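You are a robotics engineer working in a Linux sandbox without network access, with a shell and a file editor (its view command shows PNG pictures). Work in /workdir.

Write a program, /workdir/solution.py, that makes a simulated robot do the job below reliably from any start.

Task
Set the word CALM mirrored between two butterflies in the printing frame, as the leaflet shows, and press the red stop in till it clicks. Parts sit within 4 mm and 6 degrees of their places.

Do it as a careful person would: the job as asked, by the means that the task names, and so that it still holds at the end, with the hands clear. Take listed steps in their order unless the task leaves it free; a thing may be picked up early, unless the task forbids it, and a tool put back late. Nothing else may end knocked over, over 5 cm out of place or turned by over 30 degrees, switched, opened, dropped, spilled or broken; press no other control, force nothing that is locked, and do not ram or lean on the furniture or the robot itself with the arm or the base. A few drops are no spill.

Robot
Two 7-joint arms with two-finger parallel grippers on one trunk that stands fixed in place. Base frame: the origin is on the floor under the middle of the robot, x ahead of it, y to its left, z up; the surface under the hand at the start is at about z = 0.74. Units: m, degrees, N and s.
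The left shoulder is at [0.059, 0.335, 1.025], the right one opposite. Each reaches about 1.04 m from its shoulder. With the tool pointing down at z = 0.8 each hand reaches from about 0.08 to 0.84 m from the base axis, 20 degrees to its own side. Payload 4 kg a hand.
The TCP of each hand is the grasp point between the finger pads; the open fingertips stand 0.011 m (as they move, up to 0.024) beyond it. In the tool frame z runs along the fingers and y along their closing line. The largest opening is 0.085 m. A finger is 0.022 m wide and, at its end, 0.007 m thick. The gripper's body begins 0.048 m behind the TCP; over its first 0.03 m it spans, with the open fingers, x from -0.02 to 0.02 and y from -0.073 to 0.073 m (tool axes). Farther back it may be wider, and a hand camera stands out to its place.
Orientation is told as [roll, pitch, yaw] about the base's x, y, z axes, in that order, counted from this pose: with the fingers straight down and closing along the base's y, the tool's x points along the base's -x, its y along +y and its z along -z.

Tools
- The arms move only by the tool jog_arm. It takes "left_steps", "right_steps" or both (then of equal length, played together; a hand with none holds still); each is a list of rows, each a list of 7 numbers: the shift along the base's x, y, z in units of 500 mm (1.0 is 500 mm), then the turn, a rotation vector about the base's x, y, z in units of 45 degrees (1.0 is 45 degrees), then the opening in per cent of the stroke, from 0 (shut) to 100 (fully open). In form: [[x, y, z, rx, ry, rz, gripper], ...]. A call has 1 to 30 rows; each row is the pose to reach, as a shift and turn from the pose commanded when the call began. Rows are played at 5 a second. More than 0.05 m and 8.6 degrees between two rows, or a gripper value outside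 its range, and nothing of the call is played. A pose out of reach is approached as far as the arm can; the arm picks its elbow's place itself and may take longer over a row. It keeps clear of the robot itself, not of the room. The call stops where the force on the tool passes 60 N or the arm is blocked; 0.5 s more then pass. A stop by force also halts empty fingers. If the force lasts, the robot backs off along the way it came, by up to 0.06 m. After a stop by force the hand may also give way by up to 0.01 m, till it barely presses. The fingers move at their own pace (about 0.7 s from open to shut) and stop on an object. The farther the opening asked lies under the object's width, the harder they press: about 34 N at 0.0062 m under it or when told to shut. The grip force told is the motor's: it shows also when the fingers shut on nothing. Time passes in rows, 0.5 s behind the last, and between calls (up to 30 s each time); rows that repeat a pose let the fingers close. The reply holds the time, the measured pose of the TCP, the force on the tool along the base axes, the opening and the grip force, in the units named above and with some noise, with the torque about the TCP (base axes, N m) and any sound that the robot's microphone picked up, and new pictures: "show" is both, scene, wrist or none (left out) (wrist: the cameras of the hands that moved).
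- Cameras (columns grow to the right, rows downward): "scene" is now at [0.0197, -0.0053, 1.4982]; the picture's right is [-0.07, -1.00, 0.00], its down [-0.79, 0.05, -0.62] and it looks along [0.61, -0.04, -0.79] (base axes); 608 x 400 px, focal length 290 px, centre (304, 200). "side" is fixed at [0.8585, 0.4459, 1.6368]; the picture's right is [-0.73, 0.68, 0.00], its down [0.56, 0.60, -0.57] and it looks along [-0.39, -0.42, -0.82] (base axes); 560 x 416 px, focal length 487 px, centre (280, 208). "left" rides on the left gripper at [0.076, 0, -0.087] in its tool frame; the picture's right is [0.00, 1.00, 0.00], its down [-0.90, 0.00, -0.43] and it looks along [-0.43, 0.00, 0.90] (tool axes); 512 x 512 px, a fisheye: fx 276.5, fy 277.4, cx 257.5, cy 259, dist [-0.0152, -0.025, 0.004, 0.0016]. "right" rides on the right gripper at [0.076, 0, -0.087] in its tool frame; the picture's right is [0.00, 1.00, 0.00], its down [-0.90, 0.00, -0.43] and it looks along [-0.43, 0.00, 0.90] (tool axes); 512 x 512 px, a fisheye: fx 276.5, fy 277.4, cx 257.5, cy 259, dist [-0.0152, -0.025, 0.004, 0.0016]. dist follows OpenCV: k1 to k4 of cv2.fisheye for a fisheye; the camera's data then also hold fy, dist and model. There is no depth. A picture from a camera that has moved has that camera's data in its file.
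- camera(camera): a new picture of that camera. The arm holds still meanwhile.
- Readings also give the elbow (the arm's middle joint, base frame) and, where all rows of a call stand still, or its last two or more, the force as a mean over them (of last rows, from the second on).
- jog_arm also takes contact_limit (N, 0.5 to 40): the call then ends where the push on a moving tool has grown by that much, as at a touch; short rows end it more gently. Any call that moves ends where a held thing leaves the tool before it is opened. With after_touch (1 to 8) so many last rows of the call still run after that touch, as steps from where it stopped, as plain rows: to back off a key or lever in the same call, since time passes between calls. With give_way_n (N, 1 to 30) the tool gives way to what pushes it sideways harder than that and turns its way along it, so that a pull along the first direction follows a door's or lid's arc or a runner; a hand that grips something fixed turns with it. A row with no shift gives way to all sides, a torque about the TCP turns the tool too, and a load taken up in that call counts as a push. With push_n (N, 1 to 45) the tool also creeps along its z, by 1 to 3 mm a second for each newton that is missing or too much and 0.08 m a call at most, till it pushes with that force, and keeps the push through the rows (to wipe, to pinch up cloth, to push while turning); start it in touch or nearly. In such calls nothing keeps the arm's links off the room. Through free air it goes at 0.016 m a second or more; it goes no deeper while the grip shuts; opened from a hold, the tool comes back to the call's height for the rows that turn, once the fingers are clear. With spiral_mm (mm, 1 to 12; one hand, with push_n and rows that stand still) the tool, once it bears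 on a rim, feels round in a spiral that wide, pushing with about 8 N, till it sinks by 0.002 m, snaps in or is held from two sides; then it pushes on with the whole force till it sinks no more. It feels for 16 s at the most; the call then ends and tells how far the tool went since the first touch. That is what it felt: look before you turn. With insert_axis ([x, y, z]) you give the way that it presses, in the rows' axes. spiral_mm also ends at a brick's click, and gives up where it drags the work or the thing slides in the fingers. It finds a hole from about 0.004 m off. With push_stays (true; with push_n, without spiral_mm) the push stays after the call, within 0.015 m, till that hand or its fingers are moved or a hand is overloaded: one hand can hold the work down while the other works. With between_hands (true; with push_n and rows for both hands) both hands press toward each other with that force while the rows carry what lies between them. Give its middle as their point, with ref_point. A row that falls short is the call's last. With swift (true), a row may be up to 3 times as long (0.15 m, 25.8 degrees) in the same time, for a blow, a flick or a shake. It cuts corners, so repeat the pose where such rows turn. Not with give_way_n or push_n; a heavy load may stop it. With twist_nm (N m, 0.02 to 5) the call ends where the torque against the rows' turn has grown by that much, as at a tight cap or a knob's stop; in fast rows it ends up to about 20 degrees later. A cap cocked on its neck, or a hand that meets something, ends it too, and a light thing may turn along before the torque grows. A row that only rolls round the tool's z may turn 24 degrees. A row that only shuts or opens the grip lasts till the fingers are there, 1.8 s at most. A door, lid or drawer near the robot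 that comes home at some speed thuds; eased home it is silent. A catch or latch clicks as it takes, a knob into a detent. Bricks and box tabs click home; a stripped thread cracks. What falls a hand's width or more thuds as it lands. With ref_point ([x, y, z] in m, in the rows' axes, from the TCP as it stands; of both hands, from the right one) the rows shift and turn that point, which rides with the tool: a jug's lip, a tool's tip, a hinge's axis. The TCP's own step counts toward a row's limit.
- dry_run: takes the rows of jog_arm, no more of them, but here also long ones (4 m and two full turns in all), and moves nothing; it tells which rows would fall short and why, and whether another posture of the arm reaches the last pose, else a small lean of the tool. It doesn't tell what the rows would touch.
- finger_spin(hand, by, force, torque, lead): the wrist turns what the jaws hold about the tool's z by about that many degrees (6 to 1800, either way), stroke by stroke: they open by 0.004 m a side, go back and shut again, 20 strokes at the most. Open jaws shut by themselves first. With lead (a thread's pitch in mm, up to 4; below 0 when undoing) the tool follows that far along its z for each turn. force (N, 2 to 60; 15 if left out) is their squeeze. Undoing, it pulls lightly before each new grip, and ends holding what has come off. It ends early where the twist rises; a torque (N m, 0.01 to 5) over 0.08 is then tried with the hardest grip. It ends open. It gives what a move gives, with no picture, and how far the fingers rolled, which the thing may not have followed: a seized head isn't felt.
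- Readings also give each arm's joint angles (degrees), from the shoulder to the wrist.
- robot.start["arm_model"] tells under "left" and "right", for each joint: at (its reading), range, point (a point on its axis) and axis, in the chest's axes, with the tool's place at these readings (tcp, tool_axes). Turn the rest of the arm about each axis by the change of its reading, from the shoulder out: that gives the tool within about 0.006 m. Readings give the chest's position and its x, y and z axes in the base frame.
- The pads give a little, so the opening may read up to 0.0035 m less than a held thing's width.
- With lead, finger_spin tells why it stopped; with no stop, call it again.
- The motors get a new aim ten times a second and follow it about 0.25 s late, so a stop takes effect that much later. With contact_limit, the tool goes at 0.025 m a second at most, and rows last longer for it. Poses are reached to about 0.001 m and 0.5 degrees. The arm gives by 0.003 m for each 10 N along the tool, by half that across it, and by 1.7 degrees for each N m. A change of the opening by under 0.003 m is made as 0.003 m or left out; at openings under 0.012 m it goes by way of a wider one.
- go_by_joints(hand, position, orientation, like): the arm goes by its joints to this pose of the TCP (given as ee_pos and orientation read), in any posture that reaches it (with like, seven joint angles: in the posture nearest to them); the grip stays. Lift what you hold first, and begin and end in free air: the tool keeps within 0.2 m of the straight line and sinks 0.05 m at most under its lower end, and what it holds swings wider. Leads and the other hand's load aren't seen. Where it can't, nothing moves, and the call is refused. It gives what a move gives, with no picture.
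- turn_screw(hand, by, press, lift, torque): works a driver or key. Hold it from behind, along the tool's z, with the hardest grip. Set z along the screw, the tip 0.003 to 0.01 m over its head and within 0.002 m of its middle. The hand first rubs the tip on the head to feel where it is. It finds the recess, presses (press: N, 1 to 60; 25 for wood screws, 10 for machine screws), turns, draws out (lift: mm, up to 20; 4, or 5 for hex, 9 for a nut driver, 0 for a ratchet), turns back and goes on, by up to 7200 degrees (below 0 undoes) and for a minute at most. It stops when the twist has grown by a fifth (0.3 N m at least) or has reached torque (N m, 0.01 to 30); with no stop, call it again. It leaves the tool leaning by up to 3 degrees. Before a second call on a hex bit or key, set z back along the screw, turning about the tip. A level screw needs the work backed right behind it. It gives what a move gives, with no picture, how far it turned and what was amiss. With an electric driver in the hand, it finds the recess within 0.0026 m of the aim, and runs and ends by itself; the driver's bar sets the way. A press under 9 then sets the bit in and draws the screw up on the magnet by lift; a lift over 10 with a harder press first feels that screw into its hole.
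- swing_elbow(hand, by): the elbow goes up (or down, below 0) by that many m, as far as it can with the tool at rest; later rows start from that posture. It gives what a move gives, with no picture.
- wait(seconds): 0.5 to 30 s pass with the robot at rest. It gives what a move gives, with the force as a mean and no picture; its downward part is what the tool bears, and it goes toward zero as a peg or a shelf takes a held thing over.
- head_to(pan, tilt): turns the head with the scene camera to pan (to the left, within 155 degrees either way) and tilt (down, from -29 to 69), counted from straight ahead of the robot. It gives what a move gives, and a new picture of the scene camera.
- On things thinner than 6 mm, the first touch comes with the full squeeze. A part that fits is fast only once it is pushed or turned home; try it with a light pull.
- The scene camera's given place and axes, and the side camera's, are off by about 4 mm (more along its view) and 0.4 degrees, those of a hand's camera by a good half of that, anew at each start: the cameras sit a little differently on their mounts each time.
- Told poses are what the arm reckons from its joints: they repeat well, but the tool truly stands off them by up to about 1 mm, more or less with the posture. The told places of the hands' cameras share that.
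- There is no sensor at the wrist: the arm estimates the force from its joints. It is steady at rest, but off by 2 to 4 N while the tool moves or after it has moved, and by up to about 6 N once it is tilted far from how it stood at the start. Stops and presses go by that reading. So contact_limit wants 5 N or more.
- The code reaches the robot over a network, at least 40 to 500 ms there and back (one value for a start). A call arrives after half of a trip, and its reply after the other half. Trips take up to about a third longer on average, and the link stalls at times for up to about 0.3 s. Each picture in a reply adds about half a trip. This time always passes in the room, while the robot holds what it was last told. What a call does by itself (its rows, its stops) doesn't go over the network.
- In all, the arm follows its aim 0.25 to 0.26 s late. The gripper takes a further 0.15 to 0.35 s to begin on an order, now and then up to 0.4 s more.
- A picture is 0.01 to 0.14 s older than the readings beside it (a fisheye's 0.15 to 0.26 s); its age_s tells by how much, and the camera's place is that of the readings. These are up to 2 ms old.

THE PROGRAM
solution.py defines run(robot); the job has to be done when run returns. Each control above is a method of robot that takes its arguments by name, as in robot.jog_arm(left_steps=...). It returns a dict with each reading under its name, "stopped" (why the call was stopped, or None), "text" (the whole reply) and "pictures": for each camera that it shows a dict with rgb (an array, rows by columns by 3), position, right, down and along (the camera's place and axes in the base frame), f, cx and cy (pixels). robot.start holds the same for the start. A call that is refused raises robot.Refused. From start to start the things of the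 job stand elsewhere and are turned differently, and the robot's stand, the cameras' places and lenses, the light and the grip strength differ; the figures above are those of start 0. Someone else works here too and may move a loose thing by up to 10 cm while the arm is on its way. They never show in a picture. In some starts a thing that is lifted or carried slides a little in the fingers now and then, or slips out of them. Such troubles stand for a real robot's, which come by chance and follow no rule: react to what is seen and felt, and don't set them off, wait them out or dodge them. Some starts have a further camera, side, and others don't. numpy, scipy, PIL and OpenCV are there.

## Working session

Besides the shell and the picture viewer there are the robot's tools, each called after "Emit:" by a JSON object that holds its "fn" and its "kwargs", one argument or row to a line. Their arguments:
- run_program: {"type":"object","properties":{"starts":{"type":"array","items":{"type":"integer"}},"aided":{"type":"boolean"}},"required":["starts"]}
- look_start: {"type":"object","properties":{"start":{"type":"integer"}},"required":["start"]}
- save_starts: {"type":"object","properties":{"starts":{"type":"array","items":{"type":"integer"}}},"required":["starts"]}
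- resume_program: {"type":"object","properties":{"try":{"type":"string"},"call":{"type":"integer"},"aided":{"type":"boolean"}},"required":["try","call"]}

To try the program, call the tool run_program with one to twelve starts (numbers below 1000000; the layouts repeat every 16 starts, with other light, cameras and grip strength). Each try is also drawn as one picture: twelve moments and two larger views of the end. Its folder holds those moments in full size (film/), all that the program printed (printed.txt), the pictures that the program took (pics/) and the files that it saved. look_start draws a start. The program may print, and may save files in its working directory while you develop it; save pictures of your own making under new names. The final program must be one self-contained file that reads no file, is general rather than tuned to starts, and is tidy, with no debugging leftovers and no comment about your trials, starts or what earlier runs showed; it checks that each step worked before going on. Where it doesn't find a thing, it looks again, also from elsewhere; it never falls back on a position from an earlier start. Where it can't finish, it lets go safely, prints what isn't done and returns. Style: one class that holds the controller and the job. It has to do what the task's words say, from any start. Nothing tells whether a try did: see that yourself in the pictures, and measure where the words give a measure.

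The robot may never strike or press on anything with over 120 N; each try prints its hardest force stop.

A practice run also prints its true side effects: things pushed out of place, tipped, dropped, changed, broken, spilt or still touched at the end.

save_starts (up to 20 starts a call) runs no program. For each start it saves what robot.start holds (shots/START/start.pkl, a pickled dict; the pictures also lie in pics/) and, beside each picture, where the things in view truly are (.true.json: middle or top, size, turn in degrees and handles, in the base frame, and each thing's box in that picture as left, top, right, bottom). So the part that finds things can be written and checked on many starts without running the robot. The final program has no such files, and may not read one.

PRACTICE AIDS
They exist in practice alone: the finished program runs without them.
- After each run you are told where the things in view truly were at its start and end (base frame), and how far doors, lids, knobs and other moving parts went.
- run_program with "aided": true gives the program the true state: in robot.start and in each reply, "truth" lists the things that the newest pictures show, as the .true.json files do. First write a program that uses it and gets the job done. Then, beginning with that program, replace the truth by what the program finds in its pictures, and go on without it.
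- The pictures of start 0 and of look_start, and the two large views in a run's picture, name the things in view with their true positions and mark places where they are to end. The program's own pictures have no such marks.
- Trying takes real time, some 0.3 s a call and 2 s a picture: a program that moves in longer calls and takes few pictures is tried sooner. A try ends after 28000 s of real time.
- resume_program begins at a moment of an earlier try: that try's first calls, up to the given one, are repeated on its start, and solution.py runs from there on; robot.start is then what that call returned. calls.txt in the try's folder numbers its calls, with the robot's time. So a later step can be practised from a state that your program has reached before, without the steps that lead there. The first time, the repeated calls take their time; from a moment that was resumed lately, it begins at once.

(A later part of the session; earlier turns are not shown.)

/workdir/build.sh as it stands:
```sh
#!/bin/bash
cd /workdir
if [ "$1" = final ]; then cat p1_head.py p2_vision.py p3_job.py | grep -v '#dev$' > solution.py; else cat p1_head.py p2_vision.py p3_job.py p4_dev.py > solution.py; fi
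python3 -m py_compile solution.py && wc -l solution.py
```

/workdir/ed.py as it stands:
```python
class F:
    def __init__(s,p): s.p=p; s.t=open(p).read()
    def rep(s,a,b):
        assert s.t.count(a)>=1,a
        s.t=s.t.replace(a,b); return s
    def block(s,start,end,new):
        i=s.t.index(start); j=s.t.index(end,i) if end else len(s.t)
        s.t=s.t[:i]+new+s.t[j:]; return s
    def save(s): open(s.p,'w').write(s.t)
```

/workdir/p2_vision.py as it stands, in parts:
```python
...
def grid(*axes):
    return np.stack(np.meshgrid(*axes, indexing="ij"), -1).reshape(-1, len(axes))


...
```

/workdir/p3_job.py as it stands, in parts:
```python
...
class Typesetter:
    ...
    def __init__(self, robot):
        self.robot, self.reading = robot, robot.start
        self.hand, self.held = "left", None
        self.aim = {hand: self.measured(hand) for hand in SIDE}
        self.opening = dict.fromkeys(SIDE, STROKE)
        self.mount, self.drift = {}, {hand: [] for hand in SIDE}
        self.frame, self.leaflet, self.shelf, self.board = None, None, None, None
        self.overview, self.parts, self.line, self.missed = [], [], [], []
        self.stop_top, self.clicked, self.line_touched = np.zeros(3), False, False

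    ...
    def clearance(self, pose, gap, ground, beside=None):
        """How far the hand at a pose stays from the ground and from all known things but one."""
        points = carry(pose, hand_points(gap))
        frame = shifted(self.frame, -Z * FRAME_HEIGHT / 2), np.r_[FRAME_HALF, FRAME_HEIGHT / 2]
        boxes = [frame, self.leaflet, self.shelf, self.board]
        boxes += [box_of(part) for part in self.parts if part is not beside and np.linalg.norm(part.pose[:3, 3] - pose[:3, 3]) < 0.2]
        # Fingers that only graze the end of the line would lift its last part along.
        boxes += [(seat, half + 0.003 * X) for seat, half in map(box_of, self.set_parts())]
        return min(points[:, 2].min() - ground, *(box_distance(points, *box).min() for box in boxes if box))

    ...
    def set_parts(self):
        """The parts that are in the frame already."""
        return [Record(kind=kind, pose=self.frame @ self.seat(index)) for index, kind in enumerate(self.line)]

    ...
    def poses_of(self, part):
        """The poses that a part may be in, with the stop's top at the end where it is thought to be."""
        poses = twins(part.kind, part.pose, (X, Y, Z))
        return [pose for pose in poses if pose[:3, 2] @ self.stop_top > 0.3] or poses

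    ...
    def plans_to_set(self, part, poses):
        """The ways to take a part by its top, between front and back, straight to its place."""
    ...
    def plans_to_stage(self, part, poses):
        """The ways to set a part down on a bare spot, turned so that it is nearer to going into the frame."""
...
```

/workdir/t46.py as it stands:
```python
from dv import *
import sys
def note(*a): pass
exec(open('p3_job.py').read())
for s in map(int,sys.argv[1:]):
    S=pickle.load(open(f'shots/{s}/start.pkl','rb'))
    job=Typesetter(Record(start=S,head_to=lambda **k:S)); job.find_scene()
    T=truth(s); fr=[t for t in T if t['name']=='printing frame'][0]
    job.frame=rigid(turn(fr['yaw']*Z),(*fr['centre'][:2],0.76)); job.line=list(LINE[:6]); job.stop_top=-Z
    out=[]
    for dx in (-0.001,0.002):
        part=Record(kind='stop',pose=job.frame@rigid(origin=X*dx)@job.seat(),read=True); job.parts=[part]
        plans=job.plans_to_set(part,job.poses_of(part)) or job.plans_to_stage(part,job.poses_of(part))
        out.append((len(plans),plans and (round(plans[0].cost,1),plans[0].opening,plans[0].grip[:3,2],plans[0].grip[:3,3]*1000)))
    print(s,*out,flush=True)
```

```bash
cd /workdir; sed -n 284,562p p3_job.py
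```

```text
            note("scene", frame[:3, 3], heading(frame[:, 0]), frame_score, leaflet[:3, 3], heading(leaflet[:, 0]), leaflet_score)  #dev
            if frame_score > 0.7 and leaflet_score > 0.55:
                half = np.hypot(1, LEAFLET_LEAN) * LEAFLET_HEIGHT / 2
                leaflet = leaflet @ rigid(turn(-np.degrees(np.arctan(LEAFLET_LEAN)) * X)) @ rigid(origin=Z * half)
                self.frame, self.leaflet = frame, (leaflet, np.array([LEAFLET_HALF + 0.01, 0.006, half + 0.01]))
                self.shelf = rigid(origin=(SHELF_FRONT, scan_table_end(view, TABLE), TABLE) + SHELF_HALF * (1, 1, 0)), SHELF_HALF
                note("shelf", self.shelf[0][1, 3] - SHELF_HALF[1])  #dev
                return
        raise RuntimeError("the frame and the leaflet weren't found")

    def refit_frame(self, views):
        """Brings the frame's pose up to date, also if it was moved; tells whether the views show it."""
        start, steps = self.frame, np.arange(-0.14, 0.14, 0.003)
        for reaches in ((4, 3, 2, 1.5, 1.5), (12, 8, 5, 3, 2, 1.5, 1.5)):
            covers = [(start @ inverse(self.frame) @ pose, half) for pose, half in map(box_of, self.set_parts())]
            if self.held:
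                covers += [(view.tool @ self.held.pose, half_size(self.held.kind) + MM) for view in views]
            level = rigid(turn(heading(start[:, 0]) * Z), (*start[:2, 3], TABLE + FRAME_HEIGHT))
            pose = fit_pose(views, "frame", level, reaches, (8, 8, 0.5, 0.02, 0.02, 5), covers)
            score = support(views, "frame", pose, covers).all
            note("frame", pose[:3, 3] * 1000, heading(pose[:, 0]), score)  #dev
            if score > 0.62:
                self.frame = pose
                return True
            start = scan_frame(views[0], TABLE, self.frame[0, 3] + steps, self.frame[1, 3] + steps)[0]
        return False

    def add_part(self, found):
        """Takes the best of these fits that is good and shows a thing not yet known into the list of loose parts.

        A block on its face shows only its size; if that is about right, it is the one that is being set.
        """
        note("  found", [describe(fit) for fit in found[:2]])  #dev
        wanted = LINE[len(self.line)]
        for fit in sorted(found, key=lambda fit: -fit.score - 0.05 * (fit.kind == wanted and tilt(fit.pose) > 150)):
            new = all(np.linalg.norm(fit.pose[:3, 3] - part.pose[:3, 3]) > 0.017 for part in self.parts + self.set_parts())
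            good = fit.score > (0.45 if lies_flat(fit.pose) and not fit.read else 0.57)
            if new and good and box_distance(fit.pose[:3, 3], *self.leaflet) > 0.008:
                fit.pose = levelled(fit.pose)
                self.parts.append(fit)
                return

    def update_parts(self, views, centre, radius, least=0.2):
        """Brings the list of loose parts up to date as far as the views show them round a centre."""
        def shown(point):
            near, corners = np.linalg.norm((point - centre)[:2]) < radius, point + 0.012 * grid((-1, 1), (-1, 1), [0])
            return [view for view in views if near and in_sight(view, project(view, corners)).all()]

        known, covers = [part for part in self.parts if shown(part.pose[:3, 3])], self.covers()
        self.parts = [part for part in self.parts if not shown(part.pose[:3, 3])]
        for part in known:
            spot = part.pose[:3, 3]
            poses = [fit_pose(shown(spot), part.kind, levelled(part.pose), leeway=(8, 8, 8) + turns, covers=covers)
                     for turns in ((20, 20, 20), (0.5, 0.5, 0.5))]
            fit = max((judge(shown(spot), part.kind, pose, covers) for pose in poses), key=lambda fit: fit.score)
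            self.add_part([fit] if fit.read and fit.score > 0.7 else search_parts(shown(spot), spot, self.ground(spot), WIDTH, covers))
        steps = np.arange(-radius - 0.04, radius + 0.04, 0.002)
        masks = [(shifted(self.frame, -0.008 * Z), np.r_[FRAME_HALF + 0.004, 0.014]), (self.leaflet[0], self.leaflet[1] + 0.012)]
        for spot in find_spots(views, TABLE, centre[0] + steps, centre[1] + steps, masks + covers, least)[:20]:
            if shown(spot) and all(np.linalg.norm((spot - part.pose[:3, 3])[:2]) > 0.022 for part in self.parts):
                self.add_part(search_parts(shown(spot), spot, self.ground(spot), WIDTH, covers))

    def search_frame(self, kind):
        """Looks for a part on the frame and close beside it, where it doesn't stand out from the ground."""
        self.use(self.nearer_hand(self.frame[:3, 3]))
        views = self.look_at(self.frame[:3, 3], self.easy_twists(self.frame[:3, 3], 20, 200, 110, 65, 155, 245), 3, 0.11)
        if views and self.refit_frame(views):
            spots = carry(self.frame, 0.032 * grid(range(-4, 5), range(-2, 3), [0]))
            found = [fit for spot in spots for fit in search_parts(views, spot, self.ground(spot), [kind], self.covers())]
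            self.add_part(found)

    def survey(self, hand, stations, least=0.2):
        """Looks over one side of the table from above; the first time, this also tells how the hand's camera sits."""
        self.use(hand)
        views = []
        for ahead, aside, twist in stations:
            point = np.array([ahead, self.frame[1, 3] + SIDE[hand] * aside, TABLE])
            point[1] = np.clip(point[1], -0.55, self.shelf[0][1, 3] - SHELF_HALF[1] - 0.14)
            views += self.look_at(point, self.easy_twists(point, twist, twist + 30, twist + 60), 1, 0.19)
        if not views:
            raise RuntimeError(f"the {hand} hand can't look over the table")
        if hand not in self.mount:
            mount, score = fit_mount(views)
            note("mount", hand, mount[:3, 3] * 1000, score)  #dev
            if score < 0.4:
                raise RuntimeError(f"the {hand} camera doesn't show the fingers")
            self.mount[hand] = mount
            for view in views:
                view.pose = view.pose @ mount
        self.refit_frame(views)
        self.update_parts(views, np.array([0.6, self.frame[1, 3] + SIDE[hand] * 0.27, 0]), 0.36, least)
        self.overview = self.overview[-6:] + views

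    def nearest_part(self, point, radius):
        near = [part for part in self.parts if np.linalg.norm((part.pose[:3, 3] - point)[:2]) < radius]
        return min(near, key=lambda part: np.linalg.norm(part.pose[:3, 3] - point), default=None)

    def inspect(self, point):
        """Looks closely at what lies at a point, from all round if its glyph isn't seen at once."""
        self.use(self.nearer_hand(point))
        views = self.look_at(point, self.easy_twists(point, 20, 110, 200, 65, 155, 245), 2)
        self.update_parts(views, point, 0.1)
        for twist in self.easy_twists(point, 170, 230, 280, 110, 60, 10):
            part = self.nearest_part(point, 0.025)
            if part is None or part.read:
                break
            more = self.look_at(part.pose[:3, 3], [twist], 1, 0.055, 0.035)
            views = views[-3:] + more
            if more:
                self.update_parts(views, part.pose[:3, 3], 0.02)
        self.board = find_board(views, np.r_[point[:2], TABLE])
        note("inspected", self.nearest_part(point, 0.025) and describe(self.nearest_part(point, 0.025)), self.board and (self.board[0][:3, 3] - point, self.board[1], heading(self.board[0][:, 0])))  #dev
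        return self.nearest_part(point, 0.025)

    def locate(self, kind, place):
        """A loose part of that kind, freshly seen from close by."""
        searches = [partial(self.search_frame, kind)]
        searches += [partial(self.survey, hand, stations, 0.14) for stations in SURVEYS[1:] + SURVEYS[:1]
                     for hand in sorted(SIDE, key=lambda hand: hand != self.hand)]
        tried = []

        def worth_a_look(part):
            looks = sum(np.linalg.norm(part.pose[:3, 3] - point) < 0.015 for point in tried)
            return looks < 2 if part.kind == kind else looks < 1 and not part.read

        def rank(part):
            return np.linalg.norm(part.pose[:3, 3] - place) + (part.kind != kind) + (not part.read)

        for _ in range(25):
            likely = list(filter(worth_a_look, self.parts))
            if likely:
                tried.append(min(likely, key=rank).pose[:3, 3])
                part = self.inspect(tried[-1])
                if part and part.kind == kind:
                    return part
            elif searches:
                searches.pop(0)()
        raise RuntimeError(f"the {kind} wasn't found")

    # ------------------------------------------------------------ planning

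    def seat(self, index=None):
        """Where a part of the line belongs (the next one, if none is named), in the frame's axes."""
        index = len(self.line) if index is None else index
        half = half_size(LINE[index])
        return rigid(origin=(sum(WIDTH[kind] for kind in LINE[:index]) + half[0] - SLOT_HALF[0], 0, half[2] - SLOT_DEPTH))

    def poses_of(self, part):
        """The poses that a part may be in, with the stop's top at the end where it is thought to be."""
        poses = twins(part.kind, part.pose, (X, Y, Z))
        return [pose for pose in poses if pose[:3, 2] @ self.stop_top > 0.3] or poses

    def opening_for(self, tool, width, part):
        """The opening with which the fingers get round a part, and what its narrowness costs; None if they don't."""
        shut = self.clearance(tool, width, TABLE, part)
        for cost, extra in enumerate((0.018, 0.012, 0.008, 0.005)):
            least = (1.9 - 0.3 * cost) * MM
            if shut > least and self.clearance(tool, width + extra, TABLE, part) > least:
                return width + extra, 0.3 * cost
        return None

    def plans_to_set(self, part, poses):
        """The ways to take a part by its top, between front and back, straight to its place."""
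        half, seat, plans = half_size(part.kind), self.frame @ self.seat(), []
        for pose, flip, pitch in itertools.product(poses, (1, -1), (0, -10, 10, -20, 20, -30, 30)):
            lean = np.radians(pitch)
            depth = 2 * half[2] - SLOT_DEPTH - max(0.002, FINGER_WIDTH / 2 * abs(np.sin(lean)))
            beside = FINGER_WIDTH / 2 / np.cos(lean) + depth * max(np.tan(-lean), 0) + 0.002 - half[0]
            grip = grip_pose(part.kind, flip * Y, turn(pitch * Y) @ -Z, np.array([max(beside, 0), 0, half[2] - depth]))
            if tilt(pose) > 40 or (pose @ grip)[2, 2] > -0.7:
                continue
            for hand in SIDE:
                strain = max(posture(hand, pose @ grip).strain, posture(hand, seat @ grip).strain)
                clear = strain < 1 and box_distance(carry(seat @ grip, hand_points(DEPTH)), *self.leaflet).min() > 0.008
                opening = clear and self.opening_for(pose @ grip, DEPTH, part)
                if opening:
                    cost = 2 * strain ** 2 + (pitch / 20) ** 2 + opening[1] + 0.3 * (hand != self.hand)
                    plans.append(Record(hand=hand, pose=pose, grip=grip, width=DEPTH, opening=opening[0],
                                        goal=seat, to_frame=True, cost=cost))
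        return sorted(plans, key=lambda plan: plan.cost)

    def bare_spots(self, part):
        """Spots on the near side of the table where a part can be set down, the best first."""
        spots = []
        for x, y in grid(np.arange(0.40, 0.57, 0.04), self.frame[1, 3] + np.arange(-0.2, 0.21, 0.05)):
            spot = np.array([x, y, TABLE])
            room = min([box_distance(spot, self.frame, np.r_[FRAME_HALF, FRAME_HEIGHT])]
                       + [np.linalg.norm(spot - other.pose[:3, 3]) - 0.02 for other in self.parts if other is not part])
            if room > 0.05:
                spots.append((10 * clutter(self.overview, spot) - 10 * min(room, 0.1) + 2 * abs(y), spot))
        return [spot for _, spot in sorted(spots, key=lambda pair: pair[0])]

    def resting_places(self, part):
        """Poses in which a part can be set down, each with the cost of getting it to its place from there."""
        places = []
        for (index, spot), face, yaw in itertools.product(enumerate(self.bare_spots(part)[:2]), FACES, range(0, 360, 30)):
            up = turn(face)[2].round()
            pose = rigid(turn(yaw * Z) @ turn(face), spot + Z * (abs(up) @ half_size(part.kind)))
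            if up[2] > 0:
                later = self.plans_to_set(Record(kind=part.kind), twins(part.kind, pose))
                cost = later[0].cost if later else 9
            else:
                side = X if up[2] else up
                grips = [grip_pose(part.kind, flip * np.cross(side, Z), -unit(side + Z * (1 + 2 * up[2])), 0 * Z) for flip in (1, -1)]
                cost = 10 - 10 * up[2] + 2 * min(posture(hand, pose @ grip).strain for hand in SIDE for grip in grips) ** 2
            places.append(Record(pose=pose, up=up, cost=cost + 0.3 * index))
        return places

    def best_place(self, hand, grip, places, part):
        """The cheapest of these places at which a hand with that grip can set a part down, and its cost."""
        options = [(place.cost + 2 * strain ** 2, place.pose) for place in places
                   if grip[:3, 2] @ place.up < -0.49 and (strain := posture(hand, place.pose @ grip).strain) < 1]
        return next(((cost, pose) for cost, pose in sorted(options, key=lambda option: option[0])
                     if self.clearance(pose @ grip, 0.05, TABLE - 0.02, part) > 2 * MM), None)

    def firm_grip(self, part, pose, closing, approach, up):
        """The grip from that direction that has most of the pads on a part, and has room both now and with that face up."""
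        half, across = half_size(part.kind), np.cross(closing, approach)
        axes, width = np.array([across, closing, approach]), grip_width(part.kind, closing)
        on_face = abs(closing) * Z * relief(part.kind) / 2
        tips = on_face + grid((0, -4, 4, -8, 8), [0], range(6, -9, -2)) * MM @ axes
        corners = tips[:, None] + grid((-FINGER_WIDTH / 2, FINGER_WIDTH / 2), (-width / 2 - 0.012, width / 2 + 0.012), [0]) @ axes
        pads = tips[:, None] + grid(np.linspace(-0.01, 0.01, 11), [0], np.linspace(-0.019, -0.001, 10)) @ axes
        share = (np.abs(pads) < half).all(2).mean(1)
        room_now, room_then = carry(pose, corners)[..., 2].min(1) - TABLE, (corners @ up).min(1) + abs(up) @ half
        usable = (share > 0.17) & (room_now > 0.003) & (room_then > 0.003)
        for index in sorted(np.flatnonzero(usable), key=lambda index: 15 * abs(tips[index] @ across) - share[index]):
            grip = grip_pose(part.kind, closing, approach, tips[index])
            opening = self.opening_for(pose @ grip, width, part)
            if opening:
                cost = 0.5 / share[index] + opening[1] + on_face.any()
                return Record(pose=pose, grip=grip, width=width, opening=opening[0], to_frame=False, cost=cost)
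        return None

    def plans_to_stage(self, part, poses):
        """The ways to set a part down on a bare spot, turned so that it is nearer to going into the frame."""
        places, plans = self.resting_places(part), []
        ways = (X, -X, Y, -Y, Z, -Z)
        for pose, closing, pitch, up in itertools.product(poses, ways, range(0, 360, 15), ways):
            approach = turn(pitch * closing) @ np.roll(closing, 1)
            if abs(closing @ pose[2, :3]) < 0.5 and approach @ pose[2, :3] < -0.49 and approach @ up < -0.49:
                plan = self.firm_grip(part, pose, closing, approach, up)
                for hand in SIDE if plan else ():
                    strain = posture(hand, pose @ plan.grip).strain
                    place = strain < 1 and self.best_place(hand, plan.grip, [place for place in places if place.up @ up > 0], part)
                    if place:
                        cost = plan.cost + place[0] + 2 * strain ** 2 + 0.3 * (hand != self.hand)
                        plans.append(Record(**{**vars(plan), "hand": hand, "goal": place[1], "cost": cost}))
        return sorted(plans, key=lambda plan: plan.cost)

    def choose_plan(self, part):
        """The best plan that is in reach and whose grip hasn't just missed."""
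        for planner in (self.plans_to_set, self.plans_to_stage)[0 if part.read else 1:]:
            plans = [plan for plan in planner(part, self.poses_of(part))
                     if not any(np.allclose(plan.pose @ plan.grip, tool, atol=0.12) for tool in self.missed)]
            for plan in plans[:8]:
                self.use(plan.hand)
                if self.can_reach(plan.hand, [plan.pose @ plan.grip, plan.goal @ plan.grip]):
                    note("plan", plan.hand, plan.to_frame, plan.cost, plan.opening, "grip", plan.grip[:3, 1], plan.grip[:3, 2], plan.grip[:3, 3] * 1000, plan.goal[:3, 3], plan.goal[2, :3])  #dev
                    return plan
        self.missed = []
        self.park()
        raise RuntimeError(f"no hand can take the {part.kind}")

    # ------------------------------------------------------------ handling

    def pick(self, part, plan):
        """Takes a part after a last look at it from two places, and lifts it."""
        before = plan.pose @ plan.grip @ rigid(origin=-0.045 * Z)
        beside = max((before @ rigid(origin=(0, side * 0.05, -0.015)) for side in (1, -1)),
                     key=lambda pose: min(self.clearance(pose, plan.opening, TABLE) / 0.015, 1) - posture(self.hand, pose).strain / 3)
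        self.opening[self.hand], views = plan.opening, []
        for pose in (beside, before) if self.clearance(beside, plan.opening, TABLE) > 0.008 else (before,):
            self.travel(pose)
            views.append(self.snap())
        pose = fit_pose(views, part.kind, plan.pose, leeway=(5, 5, 5, 5, 5, 5), covers=self.covers())
        pose = fit_pose(views, part.kind, levelled(pose), (2, 1.5), (5, 5, 5, 0.1, 0.1, 0.1), self.covers())
        last = judge(views[-1:], part.kind, pose, self.covers())
        note("last look", describe(last), (pose[:3, 3] - plan.pose[:3, 3]) * 1000)  #dev
```

```bash
cd /workdir; python3 - <<'E'
from ed import F
f=F('p3_job.py')
f.rep("grid((0, -4, 4, -8, 8), [0], range(6, -9, -2))","grid((0, -4, 4, -7, 7, -10, 10), [0], range(6, -9, -2))").save()
E
time (python3 t46.py 0 1 2 3 > o1.txt & python3 t46.py 4 5 6 7 > o2.txt & python3 t46.py 8 9 10 11 > o3.txt & python3 t46.py 12 13 14 15 > o4.txt; wait); cat o1.txt o2.txt o3.txt o4.txt; nproc
```

```text
0 (8, (np.float64(22.7), np.float64(0.038), array([0., 0., 1.]), array([ 10.  ,   0.  , -23.52]))) (32, (np.float64(22.1), np.float64(0.038), array([0., 0., 1.]), array([  7.  ,   0.  , -23.52])))
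1 (6, (np.float64(22.7), np.float64(0.038), array([0., 0., 1.]), array([ 10.  ,   0.  , -23.52]))) (26, (np.float64(22.1), np.float64(0.038), array([0., 0., 1.]), array([  7.  ,   0.  , -23.52])))
2 (4, (np.float64(23.1), np.float64(0.038), array([0., 0., 1.]), array([ 10.  ,   0.  , -23.52]))) (16, (np.float64(22.5), np.float64(0.038), array([0., 0., 1.]), array([  7.  ,   0.  , -23.52])))
3 (0, []) (16, (np.float64(22.9), np.float64(0.034999999999999996), array([0.5 , 0.  , 0.87]), array([ -3.1 ,   0.  , -25.37])))
4 (8, (np.float64(22.7), np.float64(0.038), array([0., 0., 1.]), array([ 10.  ,   0.  , -23.52]))) (28, (np.float64(22.1), np.float64(0.038), array([0., 0., 1.]), array([  7.  ,   0.  , -23.52])))
5 (0, []) (4, (np.float64(23.4), np.float64(0.034999999999999996), array([-0.26,  0.  ,  0.97]), array([ -3.57,   0.  , -25.3 ])))
6 (6, (np.float64(22.9), np.float64(0.038), array([0., 0., 1.]), array([ 10.  ,   0.  , -23.52]))) (28, (np.float64(22.3), np.float64(0.038), array([0., 0., 1.]), array([  7.  ,   0.  , -23.52])))
7 (4, (np.float64(23.0), np.float64(0.038), array([0., 0., 1.]), array([ 10.  ,   0.  , -23.52]))) (30, (np.float64(22.4), np.float64(0.038), array([0., 0., 1.]), array([  7.  ,   0.  , -23.52])))
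8 (6, (np.float64(23.0), np.float64(0.038), array([0., 0., 1.]), array([ 10.  ,   0.  , -23.52]))) (18, (np.float64(22.4), np.float64(0.038), array([0., 0., 1.]), array([  7.  ,   0.  , -23.52])))
9 (8, (np.float64(22.7), np.float64(0.038), array([0., 0., 1.]), array([ 10.  ,   0.  , -23.52]))) (24, (np.float64(22.1), np.float64(0.038), array([0., 0., 1.]), array([  7.  ,   0.  , -23.52])))
10 (8, (np.float64(23.0), np.float64(0.038), array([0., 0., 1.]), array([ 10.  ,   0.  , -23.52]))) (28, (np.float64(22.4), np.float64(0.038), array([0., 0., 1.]), array([  7.  ,   0.  , -23.52])))
11 (4, (np.float64(22.7), np.float64(0.038), array([0., 0., 1.]), array([ 10.  ,   0.  , -23.52]))) (30, (np.float64(22.1), np.float64(0.038), array([0., 0., 1.]), array([  7.  ,   0.  , -23.52])))
12 (2, (np.float64(23.0), np.float64(0.038), array([0., 0., 1.]), array([ 10.  ,   0.  , -23.52]))) (8, (np.float64(22.4), np.float64(0.038), array([0., 0., 1.]), array([  7.  ,   0.  , -23.52])))
13 (8, (np.float64(23.0), np.float64(0.038), array([0., 0., 1.]), array([ 10.  ,   0.  , -23.52]))) (28, (np.float64(22.4), np.float64(0.038), array([0., 0., 1.]), array([  7.  ,   0.  , -23.52])))
14 (4, (np.float64(23.0), np.float64(0.038), array([0., 0., 1.]), array([ 10.  ,   0.  , -23.52]))) (30, (np.float64(22.4), np.float64(0.038), array([0., 0., 1.]), array([  7.  ,   0.  , -23.52])))
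15 (0, []) (8, (np.float64(22.7), np.float64(0.034999999999999996), array([-0.5 ,  0.  ,  0.87]), array([  3.1 ,   0.  , -25.37])))
2
real	1m14.493s
user	2m24.573s
sys	0m0.350s
```

```bash
cd /workdir; python3 - <<'E'
from ed import F
f=F('p3_job.py')
f.rep("""        # Fingers that only graze the end of the line would lift its last part along.
        boxes += [(seat, half + 0.003 * X) for seat, half in map(box_of, self.set_parts())]
""","""        boxes += [(seat, half + self.margin * X) for seat, half in map(box_of, self.set_parts())]
""")
f.rep("""        for planner in (self.plans_to_set, self.plans_to_stage)[0 if part.read else 1:]:
            plans =""","""        planners = (self.plans_to_set, self.plans_to_stage)[0 if part.read else 1:]
        # Fingers that graze the end of the line may lift its last part along, so they keep a margin there if they can.
        for margin, planner in itertools.product((0.003, 0.0015, 0), planners):
            self.margin = margin
            plans =""")
f.rep("self.stop_top, self.clicked, self.line_touched = np.zeros(3), False, False","self.stop_top, self.clicked, self.line_touched, self.margin = np.zeros(3), False, False, 0")
f.save()
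f=F('t46.py')
f.rep("        plans=job.plans_to_set(part,job.poses_of(part)) or job.plans_to_stage(part,job.poses_of(part))\n","""        for m in (0.003,0.0015,0):
            job.margin=m
            plans=job.plans_to_set(part,job.poses_of(part)) or job.plans_to_stage(part,job.poses_of(part))
            if plans: break
""").rep("out.append((len(plans),","out.append((m,len(plans),").save()
E
(python3 t46.py 3 5 > o1.txt & python3 t46.py 15 12 > o2.txt; wait); cat o1.txt o2.txt; ./build.sh
```

```text
3 (0.0015, 8, (np.float64(23.3), np.float64(0.034999999999999996), array([0.26, 0.  , 0.97]), array([  3.57,   0.  , -25.3 ]))) (0.003, 16, (np.float64(22.9), np.float64(0.034999999999999996), array([0.5 , 0.  , 0.87]), array([ -3.1 ,   0.  , -25.37])))
5 (0.0015, 2, (np.float64(23.3), np.float64(0.034999999999999996), array([0.26, 0.  , 0.97]), array([  3.57,   0.  , -25.3 ]))) (0.003, 4, (np.float64(23.4), np.float64(0.034999999999999996), array([-0.26,  0.  ,  0.97]), array([ -3.57,   0.  , -25.3 ])))
15 (0, 8, (np.float64(22.7), np.float64(0.034999999999999996), array([0.5 , 0.  , 0.87]), array([ -3.1 ,   0.  , -25.37]))) (0.003, 8, (np.float64(22.7), np.float64(0.034999999999999996), array([-0.5 ,  0.  ,  0.87]), array([  3.1 ,   0.  , -25.37])))
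12 (0.003, 2, (np.float64(23.0), np.float64(0.038), array([0., 0., 1.]), array([ 10.  ,   0.  , -23.52]))) (0.003, 8, (np.float64(22.4), np.float64(0.038), array([0., 0., 1.]), array([  7.  ,   0.  , -23.52])))
1512 solution.py
```

Emit:
{"fn": "run_program", "kwargs": {
  "starts": [163,165,168,175,164,170,172,169,166,184,191,179],
  "aided": false
}}

```text
start 163: the program ran to its end; ended at 466 s after 245 calls; force stops 0; side effects: none; picture: runs/030_start163/film.png
truly, at the start (base frame, m): printing frame middle [0.657, 0.018, 0.75], turned -2.0 degrees; butterfly ornament middle [0.619, 0.201, 0.758], turned 56.0 degrees; letter m block middle [0.652, 0.359, 0.758], turned -103.0 degrees; letter l block middle [0.76, -0.27, 0.758], turned 166.0 degrees; letter a block middle [0.712, 0.166, 0.758], turned 103.0 degrees; letter c block middle [0.59, -0.379, 0.758], turned -34.0 degrees; butterfly ornament middle [0.583, -0.253, 0.758], turned 12.0 degrees; end stop middle [0.631, -0.44, 0.757], turned -89.0 degrees; type board middle [0.697, 0.25, 0.743], turned -95.0 degrees; sorts board middle [0.679, -0.358, 0.743], turned -89.0 degrees; letter e block middle [0.748, 0.265, 0.758], turned -100.0 degrees; letter p block middle [0.735, -0.382, 0.758], turned -85.0 degrees
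truly, at the end (base frame, m): printing frame middle [0.657, 0.018, 0.75], turned -2.0 degrees; butterfly ornament middle [0.58, 0.02, 0.762], turned -2.0 degrees; letter m block middle [0.612, 0.019, 0.762], turned -2.0 degrees; letter l block middle [0.638, 0.019, 0.762], turned -2.0 degrees; letter a block middle [0.661, 0.018, 0.762], turned -2.0 degrees; letter c block middle [0.687, 0.017, 0.762], turned -2.0 degrees; butterfly ornament middle [0.716, 0.016, 0.762], turned -2.0 degrees; end stop middle [0.743, 0.016, 0.762], turned 178.0 degrees; sorts board middle [0.679, -0.358, 0.743], turned -89.0 degrees; type board middle [0.697, 0.25, 0.743], turned -95.0 degrees; letter p block middle [0.735, -0.382, 0.758], turned -85.0 degrees
The line is set and the stop has clicked.
time [465.7, 245] cpu 51

start 165: the program ran to its end; ended at 796 s after 374 calls; force stops 0; side effects: none; picture: runs/030_start165/film.png
truly, at the start (base frame, m): printing frame middle [0.705, -0.173, 0.75], turned 27.0 degrees; butterfly ornament middle [0.605, 0.123, 0.758], turned -84.0 degrees; letter m block middle [0.699, 0.18, 0.758], turned 156.0 degrees; letter l block middle [0.767, -0.526, 0.758], turned 139.0 degrees; letter a block middle [0.593, 0.202, 0.758], turned -130.0 degrees; letter c block middle [0.675, -0.481, 0.758], turned 8.0 degrees; butterfly ornament middle [0.627, -0.437, 0.758], turned -166.0 degrees; end stop middle [0.653, -0.58, 0.754], turned -55.0 degrees; type board middle [0.667, 0.111, 0.743], turned -97.0 degrees; letter e block middle [0.72, 0.125, 0.758], turned -102.0 degrees; sorts board middle [0.687, -0.458, 0.743], turned -71.0 degrees; letter p block middle [0.747, -0.464, 0.758], turned -67.0 degrees
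truly, at the end (base frame, m): printing frame middle [0.705, -0.173, 0.75], turned 27.0 degrees; butterfly ornament middle [0.758, -0.147, 0.762], turned 27.0 degrees; letter m block middle [0.665, -0.193, 0.762], turned 27.0 degrees; letter l block middle [0.688, -0.182, 0.762], turned 27.0 degrees; letter a block middle [0.709, -0.171, 0.762], turned 27.0 degrees; letter c block middle [0.732, -0.16, 0.762], turned 27.0 degrees; butterfly ornament middle [0.636, -0.208, 0.762], turned 27.0 degrees; end stop middle [0.782, -0.135, 0.762], turned -153.0 degrees; sorts board middle [0.687, -0.458, 0.743], turned -71.0 degrees
Trying again: the butterfly isn't where it was.
The line is set and the stop has clicked.
time [795.4, 374] cpu 70

start 168: the program ran to its end; ended at 929 s after 478 calls; force stops 0; side effects: none; picture: runs/030_start168/film.png
truly, at the start (base frame, m): printing frame middle [0.655, -0.079, 0.75], turned -136.0 degrees; butterfly ornament middle [0.679, 0.166, 0.758], turned -156.0 degrees; letter m block middle [0.574, 0.39, 0.757], turned 45.0 degrees; letter l block middle [0.524, -0.379, 0.755], turned 34.0 degrees; letter a block middle [0.638, 0.395, 0.755], turned 99.0 degrees; letter c block middle [0.544, -0.308, 0.758], turned 107.0 degrees; butterfly ornament middle [0.718, -0.312, 0.758], turned 170.0 degrees; end stop middle [0.633, -0.41, 0.754], turned 22.0 degrees; type board middle [0.629, 0.272, 0.743], turned -94.0 degrees; letter e block middle [0.68, 0.288, 0.758], turned -99.0 degrees; sorts board middle [0.644, -0.33, 0.743], turned -91.0 degrees; letter p block middle [0.699, -0.356, 0.758], turned -87.0 degrees
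truly, at the end (base frame, m): printing frame middle [0.655, -0.079, 0.75], turned -136.0 degrees; butterfly ornament middle [0.71, -0.025, 0.762], turned -136.0 degrees; letter m block middle [0.687, -0.048, 0.762], turned -136.0 degrees; letter l block middle [0.669, -0.066, 0.762], turned -136.0 degrees; letter a block middle [0.652, -0.083, 0.762], turned -136.0 degrees; letter c block middle [0.633, -0.1, 0.762], turned -136.0 degrees; butterfly ornament middle [0.613, -0.12, 0.762], turned -136.0 degrees; end stop middle [0.594, -0.139, 0.762], turned -136.0 degrees; type board middle [0.629, 0.272, 0.743], turned -94.0 degrees; sorts board middle [0.644, -0.33, 0.743], turned -91.0 degrees; letter e block middle [0.68, 0.288, 0.758], turned -99.0 degrees; letter p block middle [0.699, -0.355, 0.758], turned -89.0 degrees
Trying again: the stop slipped out of the fingers.
Trying again: the stop doesn't click this way up.
The line is set and the stop has clicked.
time [929.3, 478] cpu 79

start 175: the program ran to its end; ended at 676 s after 362 calls; force stops 0; side effects: none; picture: runs/030_start175/film.png
truly, at the start (base frame, m): printing frame middle [0.708, -0.005, 0.75], turned -12.0 degrees; butterfly ornament middle [0.653, 0.241, 0.758], turned -37.0 degrees; letter m block middle [0.747, 0.336, 0.758], turned 67.0 degrees; letter l block middle [0.625, -0.205, 0.758], turned -133.0 degrees; letter a block middle [0.749, 0.216, 0.758], turned -97.0 degrees; letter c block middle [0.776, -0.217, 0.758], turned -40.0 degrees; butterfly ornament middle [0.574, -0.326, 0.758], turned -156.0 degrees; end stop middle [0.577, -0.403, 0.748], turned -19.0 degrees; type board middle [0.666, 0.288, 0.743], turned -108.0 degrees; sorts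 board middle [0.693, -0.301, 0.743], turned -105.0 degrees; letter e block middle [0.72, 0.292, 0.758], turned -113.0 degrees; letter p block middle [0.739, -0.34, 0.758], turned -101.0 degrees
truly, at the end (base frame, m): printing frame middle [0.707, -0.005, 0.75], turned -12.0 degrees; butterfly ornament middle [0.765, -0.017, 0.762], turned -12.0 degrees; letter m block middle [0.664, 0.004, 0.762], turned -12.0 degrees; letter l block middle [0.689, -0.001, 0.762], turned -12.0 degrees; letter a block middle [0.712, -0.006, 0.762], turned -12.0 degrees; letter c block middle [0.737, -0.011, 0.762], turned -12.0 degrees; butterfly ornament middle [0.632, 0.011, 0.762], turned -12.0 degrees; end stop middle [0.791, -0.023, 0.762], turned 168.0 degrees; type board middle [0.666, 0.288, 0.743], turned -108.0 degrees; sorts board middle [0.693, -0.301, 0.743], turned -105.0 degrees; letter e block middle [0.72, 0.292, 0.758], turned -113.0 degrees; letter p block middle [0.739, -0.34, 0.758], turned -101.0 degrees
Trying again: the butterfly slipped out of the fingers.
Trying again: the stop slipped out of the fingers.
The line is set and the stop has clicked.
time [676.1, 362] cpu 61

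start 164: the program ran to its end; ended at 921 s after 460 calls; force stops 0; side effects: none; picture: runs/030_start164/film.png
truly, at the start (base frame, m): printing frame middle [0.636, 0.018, 0.75], turned -171.0 degrees; butterfly ornament middle [0.796, 0.196, 0.756], turned -97.0 degrees; letter m block middle [0.657, 0.4, 0.758], turned -139.0 degrees; letter l block middle [0.731, -0.371, 0.758], turned -59.0 degrees; letter a block middle [0.58, 0.318, 0.756], turned -100.0 degrees; letter c block middle [0.573, -0.221, 0.755], turned 126.0 degrees; butterfly ornament middle [0.678, -0.379, 0.758], turned 91.0 degrees; end stop middle [0.622, -0.347, 0.754], turned -121.0 degrees; type board middle [0.695, 0.296, 0.743], turned -100.0 degrees; letter e block middle [0.748, 0.307, 0.758], turned -105.0 degrees; sorts board middle [0.692, -0.272, 0.743], turned -92.0 degrees
truly, at the end (base frame, m): printing frame middle [0.637, 0.018, 0.75], turned -171.0 degrees; butterfly ornament middle [0.713, 0.029, 0.762], turned -171.0 degrees; letter m block middle [0.681, 0.025, 0.762], turned -171.0 degrees; letter l block middle [0.656, 0.021, 0.762], turned -171.0 degrees; letter a block middle [0.633, 0.017, 0.762], turned -171.0 degrees; letter c block middle [0.607, 0.014, 0.762], turned -171.0 degrees; butterfly ornament middle [0.579, 0.009, 0.762], turned -171.0 degrees; end stop middle [0.552, 0.005, 0.762], turned 9.0 degrees; type board middle [0.696, 0.296, 0.743], turned -100.0 degrees; sorts board middle [0.692, -0.272, 0.743], turned -92.0 degrees; letter p block middle [0.746, -0.299, 0.758], turned -88.0 degrees; letter e block middle [0.748, 0.307, 0.758], turned -105.0 degrees
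Trying again: the butterfly slipped out of the fingers.
Trying again: the stop doesn't click this way up.
Trying again: the stop slipped out of the fingers.
The line is set and the stop has clicked.
time [920.6, 460] cpu 79

start 170: the program ran to its end; ended at 796 s after 398 calls; force stops 0; side effects: none; picture: runs/030_start170/film.png
truly, at the start (base frame, m): printing frame middle [0.585, -0.086, 0.75], turned 56.0 degrees; butterfly ornament middle [0.685, 0.246, 0.758], turned -90.0 degrees; letter m block middle [0.558, 0.209, 0.758], turned 87.0 degrees; letter l block middle [0.618, -0.47, 0.758], turned -43.0 degrees; letter a block middle [0.468, 0.295, 0.756], turned -170.0 degrees; letter c block middle [0.625, -0.282, 0.758], turned 173.0 degrees; butterfly ornament middle [0.568, -0.271, 0.758], turned -60.0 degrees; end stop middle [0.486, -0.466, 0.754], turned -97.0 degrees; type board middle [0.587, 0.24, 0.743], turned -88.0 degrees; letter e block middle [0.636, 0.261, 0.758], turned -93.0 degrees; sorts board middle [0.574, -0.368, 0.743], turned -96.0 degrees; letter p block middle [0.626, -0.399, 0.758], turned -92.0 degrees
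truly, at the end (base frame, m): printing frame middle [0.585, -0.087, 0.75], turned 56.0 degrees; butterfly ornament middle [0.619, -0.038, 0.762], turned 56.0 degrees; letter m block middle [0.56, -0.124, 0.762], turned 56.0 degrees; letter l block middle [0.575, -0.103, 0.762], turned 56.0 degrees; letter a block middle [0.588, -0.083, 0.762], turned 56.0 degrees; letter c block middle [0.602, -0.062, 0.762], turned 56.0 degrees; butterfly ornament middle [0.542, -0.15, 0.762], turned 56.0 degrees; end stop middle [0.634, -0.016, 0.762], turned 55.0 degrees; sorts board middle [0.574, -0.368, 0.743], turned -96.0 degrees; letter p block middle [0.626, -0.399, 0.758], turned -92.0 degrees; type board middle [0.587, 0.24, 0.743], turned -88.0 degrees; letter e block middle [0.638, 0.262, 0.758], turned -93.0 degrees
Trying again: the stop doesn't click this way up.
The line is set and the stop has clicked.
time [796.3, 398] cpu 66

start 172: the program ran to its end; ended at 730 s after 373 calls; force stops 0; side effects: none; picture: runs/030_start172/film.png
truly, at the start (base frame, m): printing frame middle [0.615, -0.192, 0.75], turned -143.0 degrees; butterfly ornament middle [0.678, 0.221, 0.758], turned 92.0 degrees; letter m block middle [0.63, 0.097, 0.758], turned -176.0 degrees; letter l block middle [0.676, -0.367, 0.758], turned 141.0 degrees; letter a block middle [0.614, 0.041, 0.758], turned -5.0 degrees; letter c block middle [0.527, -0.499, 0.752], turned 173.0 degrees; butterfly ornament middle [0.544, -0.392, 0.755], turned -161.0 degrees; end stop middle [0.625, -0.566, 0.752], turned -107.0 degrees; type board middle [0.63, 0.134, 0.743], turned -90.0 degrees; letter e block middle [0.681, 0.154, 0.758], turned -95.0 degrees; sorts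 board middle [0.664, -0.446, 0.743], turned -92.0 degrees
truly, at the end (base frame, m): printing frame middle [0.615, -0.191, 0.75], turned -143.0 degrees; butterfly ornament middle [0.568, -0.227, 0.762], turned -143.0 degrees; letter m block middle [0.651, -0.165, 0.762], turned -143.0 degrees; letter l block middle [0.631, -0.18, 0.762], turned -143.0 degrees; letter a block middle [0.612, -0.194, 0.762], turned -143.0 degrees; letter c block middle [0.591, -0.209, 0.762], turned -143.0 degrees; butterfly ornament middle [0.677, -0.145, 0.762], turned -143.0 degrees; end stop middle [0.547, -0.243, 0.762], turned 37.0 degrees; sorts board middle [0.664, -0.446, 0.743], turned -92.0 degrees; type board middle [0.63, 0.134, 0.743], turned -90.0 degrees; letter p block middle [0.718, -0.472, 0.758], turned -88.0 degrees; letter e block middle [0.681, 0.154, 0.758], turned -95.0 degrees
Trying again: the C slipped out of the fingers.
The line is set and the stop has clicked.
time [729.5, 373] cpu 94

start 169: the program ran to its end; ended at 556 s after 298 calls; force stops 0; side effects: none; picture: runs/030_start169/film.png
truly, at the start (base frame, m): printing frame middle [0.645, 0.011, 0.75], turned 116.0 degrees; butterfly ornament middle [0.562, 0.22, 0.758], turned 108.0 degrees; letter m block middle [0.758, 0.166, 0.752], turned 25.0 degrees; letter l block middle [0.546, -0.358, 0.758], turned -87.0 degrees; letter a block middle [0.657, 0.389, 0.758], turned -135.0 degrees; letter c block middle [0.677, -0.274, 0.758], turned 11.0 degrees; butterfly ornament middle [0.616, -0.296, 0.758], turned 57.0 degrees; end stop middle [0.589, -0.406, 0.757], turned -79.0 degrees; type board middle [0.636, 0.292, 0.743], turned -90.0 degrees;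 letter e block middle [0.686, 0.312, 0.758], turned -95.0 degrees; sorts board middle [0.623, -0.318, 0.743], turned -79.0 degrees; wood type leaflet middle [0.905, 0.104, 0.873], turned -91.0 degrees; letter p block middle [0.681, -0.331, 0.758], turned -75.0 degrees
truly, at the end (base frame, m): printing frame middle [0.646, 0.01, 0.75], turned 116.0 degrees; butterfly ornament middle [0.62, 0.064, 0.762], turned 116.0 degrees; letter m block middle [0.665, -0.03, 0.762], turned 116.0 degrees; letter l block middle [0.654, -0.007, 0.762], turned 116.0 degrees; letter a block middle [0.644, 0.014, 0.762], turned 116.0 degrees; letter c block middle [0.632, 0.037, 0.762], turned 116.0 degrees; butterfly ornament middle [0.679, -0.059, 0.762], turned 116.0 degrees; end stop middle [0.608, 0.088, 0.762], turned -63.0 degrees; sorts board middle [0.623, -0.318, 0.743], turned -79.0 degrees; type board middle [0.636, 0.292, 0.743], turned -90.0 degrees; letter p block middle [0.681, -0.331, 0.758], turned -75.0 degrees; letter e block middle [0.686, 0.312, 0.758], turned -95.0 degrees
Trying again: the butterfly isn't where it was.
The line is set and the stop has clicked.
time [556.1, 298] cpu 59

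start 166: the program ran to its end; ended at 601 s after 332 calls; force stops 0; side effects: none; picture: runs/030_start166/film.png
truly, at the start (base frame, m): printing frame middle [0.608, -0.191, 0.75], turned 133.0 degrees; butterfly ornament middle [0.705, 0.022, 0.758], turned 139.0 degrees; letter m block middle [0.591, 0.151, 0.758], turned -110.0 degrees; letter l block middle [0.557, -0.351, 0.756], turned -12.0 degrees; letter a block middle [0.533, 0.231, 0.758], turned 179.0 degrees; letter c block middle [0.575, -0.453, 0.758], turned -7.0 degrees; butterfly ornament middle [0.683, -0.552, 0.758], turned 139.0 degrees; end stop middle [0.608, -0.563, 0.754], turned -164.0 degrees; type board middle [0.628, 0.118, 0.743], turned -92.0 degrees; letter e block middle [0.679, 0.136, 0.758], turned -97.0 degrees; sorts board middle [0.642, -0.47, 0.743], turned -90.0 degrees; letter p block middle [0.697, -0.495, 0.758], turned -86.0 degrees
truly, at the end (base frame, m): printing frame middle [0.609, -0.191, 0.75], turned 133.0 degrees; butterfly ornament middle [0.662, -0.247, 0.762], turned 133.0 degrees; letter m block middle [0.639, -0.224, 0.762], turned 133.0 degrees; letter l block middle [0.621, -0.205, 0.762], turned 133.0 degrees; letter a block middle [0.605, -0.188, 0.762], turned 133.0 degrees; letter c block middle [0.588, -0.17, 0.762], turned 133.0 degrees; butterfly ornament middle [0.568, -0.149, 0.762], turned 133.0 degrees; end stop middle [0.55, -0.129, 0.762], turned -46.0 degrees; sorts board middle [0.642, -0.47, 0.743], turned -90.0 degrees; letter p block middle [0.697, -0.495, 0.758], turned -86.0 degrees; type board middle [0.628, 0.118, 0.743], turned -92.0 degrees; letter e block middle [0.679, 0.136, 0.758],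 turned -97.0 degrees
The line is set and the stop has clicked.
time [601.4, 332] cpu 50

start 184: the program ran to its end; ended at 1004 s after 471 calls; force stops 0; side effects: none; picture: runs/030_start184/film.png
truly, at the start (base frame, m): printing frame middle [0.655, -0.08, 0.75], turned -136.0 degrees; butterfly ornament middle [0.679, 0.166, 0.758], turned -156.0 degrees; letter m block middle [0.574, 0.39, 0.757], turned 45.0 degrees; letter l block middle [0.523, -0.379, 0.755], turned 34.0 degrees; letter a block middle [0.638, 0.395, 0.755], turned 99.0 degrees; letter c block middle [0.544, -0.308, 0.758], turned 107.0 degrees; butterfly ornament middle [0.717, -0.312, 0.758], turned 170.0 degrees; end stop middle [0.633, -0.41, 0.754], turned 22.0 degrees; type board middle [0.629, 0.272, 0.743], turned -94.0 degrees; letter e block middle [0.68, 0.288, 0.758], turned -99.0 degrees; sorts board middle [0.644, -0.331, 0.743], turned -91.0 degrees; letter p block middle [0.699, -0.357, 0.758], turned -87.0 degrees
truly, at the end (base frame, m): printing frame middle [0.655, -0.08, 0.75], turned -136.0 degrees; butterfly ornament middle [0.71, -0.026, 0.762], turned -136.0 degrees; letter m block middle [0.687, -0.048, 0.762], turned -136.0 degrees; letter l block middle [0.668, -0.066, 0.762], turned -136.0 degrees; letter a block middle [0.651, -0.082, 0.762], turned -136.0 degrees; letter c block middle [0.633, -0.1, 0.762], turned -136.0 degrees; butterfly ornament middle [0.612, -0.12, 0.762], turned -136.0 degrees; end stop middle [0.593, -0.139, 0.762], turned 45.0 degrees; type board middle [0.629, 0.272, 0.743], turned -94.0 degrees; sorts board middle [0.644, -0.331, 0.743], turned -91.0 degrees; letter e block middle [0.68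, 0.288, 0.758], turned -99.0 degrees; letter p block middle [0.699, -0.356, 0.758], turned -89.0 degrees
Trying again: the A isn't where it was.
Trying again: the stop doesn't click this way up.
The line is set and the stop has clicked.
time [1004.2, 471] cpu 75

start 191: the program ran to its end; ended at 754 s after 343 calls; force stops 0; side effects: none; picture: runs/030_start191/film.png
truly, at the start (base frame, m): printing frame middle [0.708, -0.005, 0.75], turned -12.0 degrees; butterfly ornament middle [0.653, 0.241, 0.758], turned -37.0 degrees; letter m block middle [0.747, 0.337, 0.758], turned 67.0 degrees; letter l block middle [0.625, -0.205, 0.758], turned -133.0 degrees; letter a block middle [0.749, 0.216, 0.758], turned -97.0 degrees; letter c block middle [0.776, -0.217, 0.758], turned -40.0 degrees; butterfly ornament middle [0.574, -0.326, 0.758], turned -156.0 degrees; end stop middle [0.577, -0.403, 0.748], turned -19.0 degrees; type board middle [0.666, 0.288, 0.743], turned -108.0 degrees; sorts board middle [0.693, -0.301, 0.743], turned -105.0 degrees
truly, at the end (base frame, m): printing frame middle [0.708, -0.005, 0.75], turned -12.0 degrees; butterfly ornament middle [0.588, 0.149, 0.755], turned -77.0 degrees; letter m block middle [0.664, 0.004, 0.762], turned -12.0 degrees; letter l block middle [0.689, 0.0, 0.762], turned -12.0 degrees; letter a block middle [0.712, -0.006, 0.762], turned -12.0 degrees; letter c block middle [0.737, -0.011, 0.762], turned -13.0 degrees; butterfly ornament middle [0.633, 0.011, 0.762], turned -12.0 degrees; end stop middle [0.577, -0.403, 0.748], turned -19.0 degrees; type board middle [0.666, 0.288, 0.743], turned -108.0 degrees; sorts board middle [0.693, -0.301, 0.743], turned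 -105.0 degrees; letter e block middle [0.72, 0.292, 0.758], turned -113.0 degrees; letter p block middle [0.74, -0.339, 0.758], turned -101.0 degrees
Trying again: the butterfly slipped out of the fingers.
Trying again: the butterfly isn't where it was.
Trying again: the L slipped out of the fingers.
Trying again: no hand can take the butterfly.
Trying again: no hand can take the butterfly.
Trying again: no hand can take the butterfly.
Trying again: no hand can take the butterfly.
Trying again: no hand can take the butterfly.
Trying again: no hand can take the butterfly.
Trying again: no hand can take the butterfly.
Trying again: no hand can take the butterfly.
Trying again: no hand can take the butterfly.
Trying again: no hand can take the butterfly.
Trying again: no hand can take the butterfly.
Not done: the butterfly couldn't be set. Not known to be set: butterfly, stop.
time [754.2, 343] cpu 163

start 179: the program ran to its end; ended at 462 s after 244 calls; force stops 0; side effects: none; picture: runs/030_start179/film.png
truly, at the start (base frame, m): printing frame middle [0.657, 0.018, 0.75], turned -2.0 degrees; butterfly ornament middle [0.619, 0.201, 0.758], turned 56.0 degrees; letter m block middle [0.652, 0.359, 0.758], turned -103.0 degrees; letter l block middle [0.76, -0.27, 0.758], turned 166.0 degrees; letter a block middle [0.712, 0.166, 0.758], turned 103.0 degrees; letter c block middle [0.59, -0.379, 0.758], turned -34.0 degrees; butterfly ornament middle [0.583, -0.253, 0.758], turned 12.0 degrees; end stop middle [0.631, -0.44, 0.757], turned -89.0 degrees; type board middle [0.697, 0.25, 0.743], turned -95.0 degrees; letter e block middle [0.748, 0.265, 0.758], turned -100.0 degrees; sorts board middle [0.679, -0.358, 0.743],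 turned -89.0 degrees; letter p block middle [0.735, -0.382, 0.758], turned -85.0 degrees
truly, at the end (base frame, m): printing frame middle [0.657, 0.018, 0.75], turned -2.0 degrees; butterfly ornament middle [0.58, 0.02, 0.762], turned -2.0 degrees; letter m block middle [0.613, 0.02, 0.762], turned -2.0 degrees; letter l block middle [0.638, 0.019, 0.762], turned -2.0 degrees; letter a block middle [0.662, 0.018, 0.762], turned -2.0 degrees; letter c block middle [0.687, 0.017, 0.762], turned -2.0 degrees; butterfly ornament middle [0.716, 0.017, 0.762], turned -2.0 degrees; end stop middle [0.743, 0.016, 0.762], turned 179.0 degrees; sorts board middle [0.679, -0.358, 0.743], turned -89.0 degrees; type board middle [0.697, 0.25, 0.743], turned -95.0 degrees; letter p block middle [0.735, -0.382, 0.758], turned -85.0 degrees
The line is set and the stop has clicked.
time [461.7, 244] cpu 57
```

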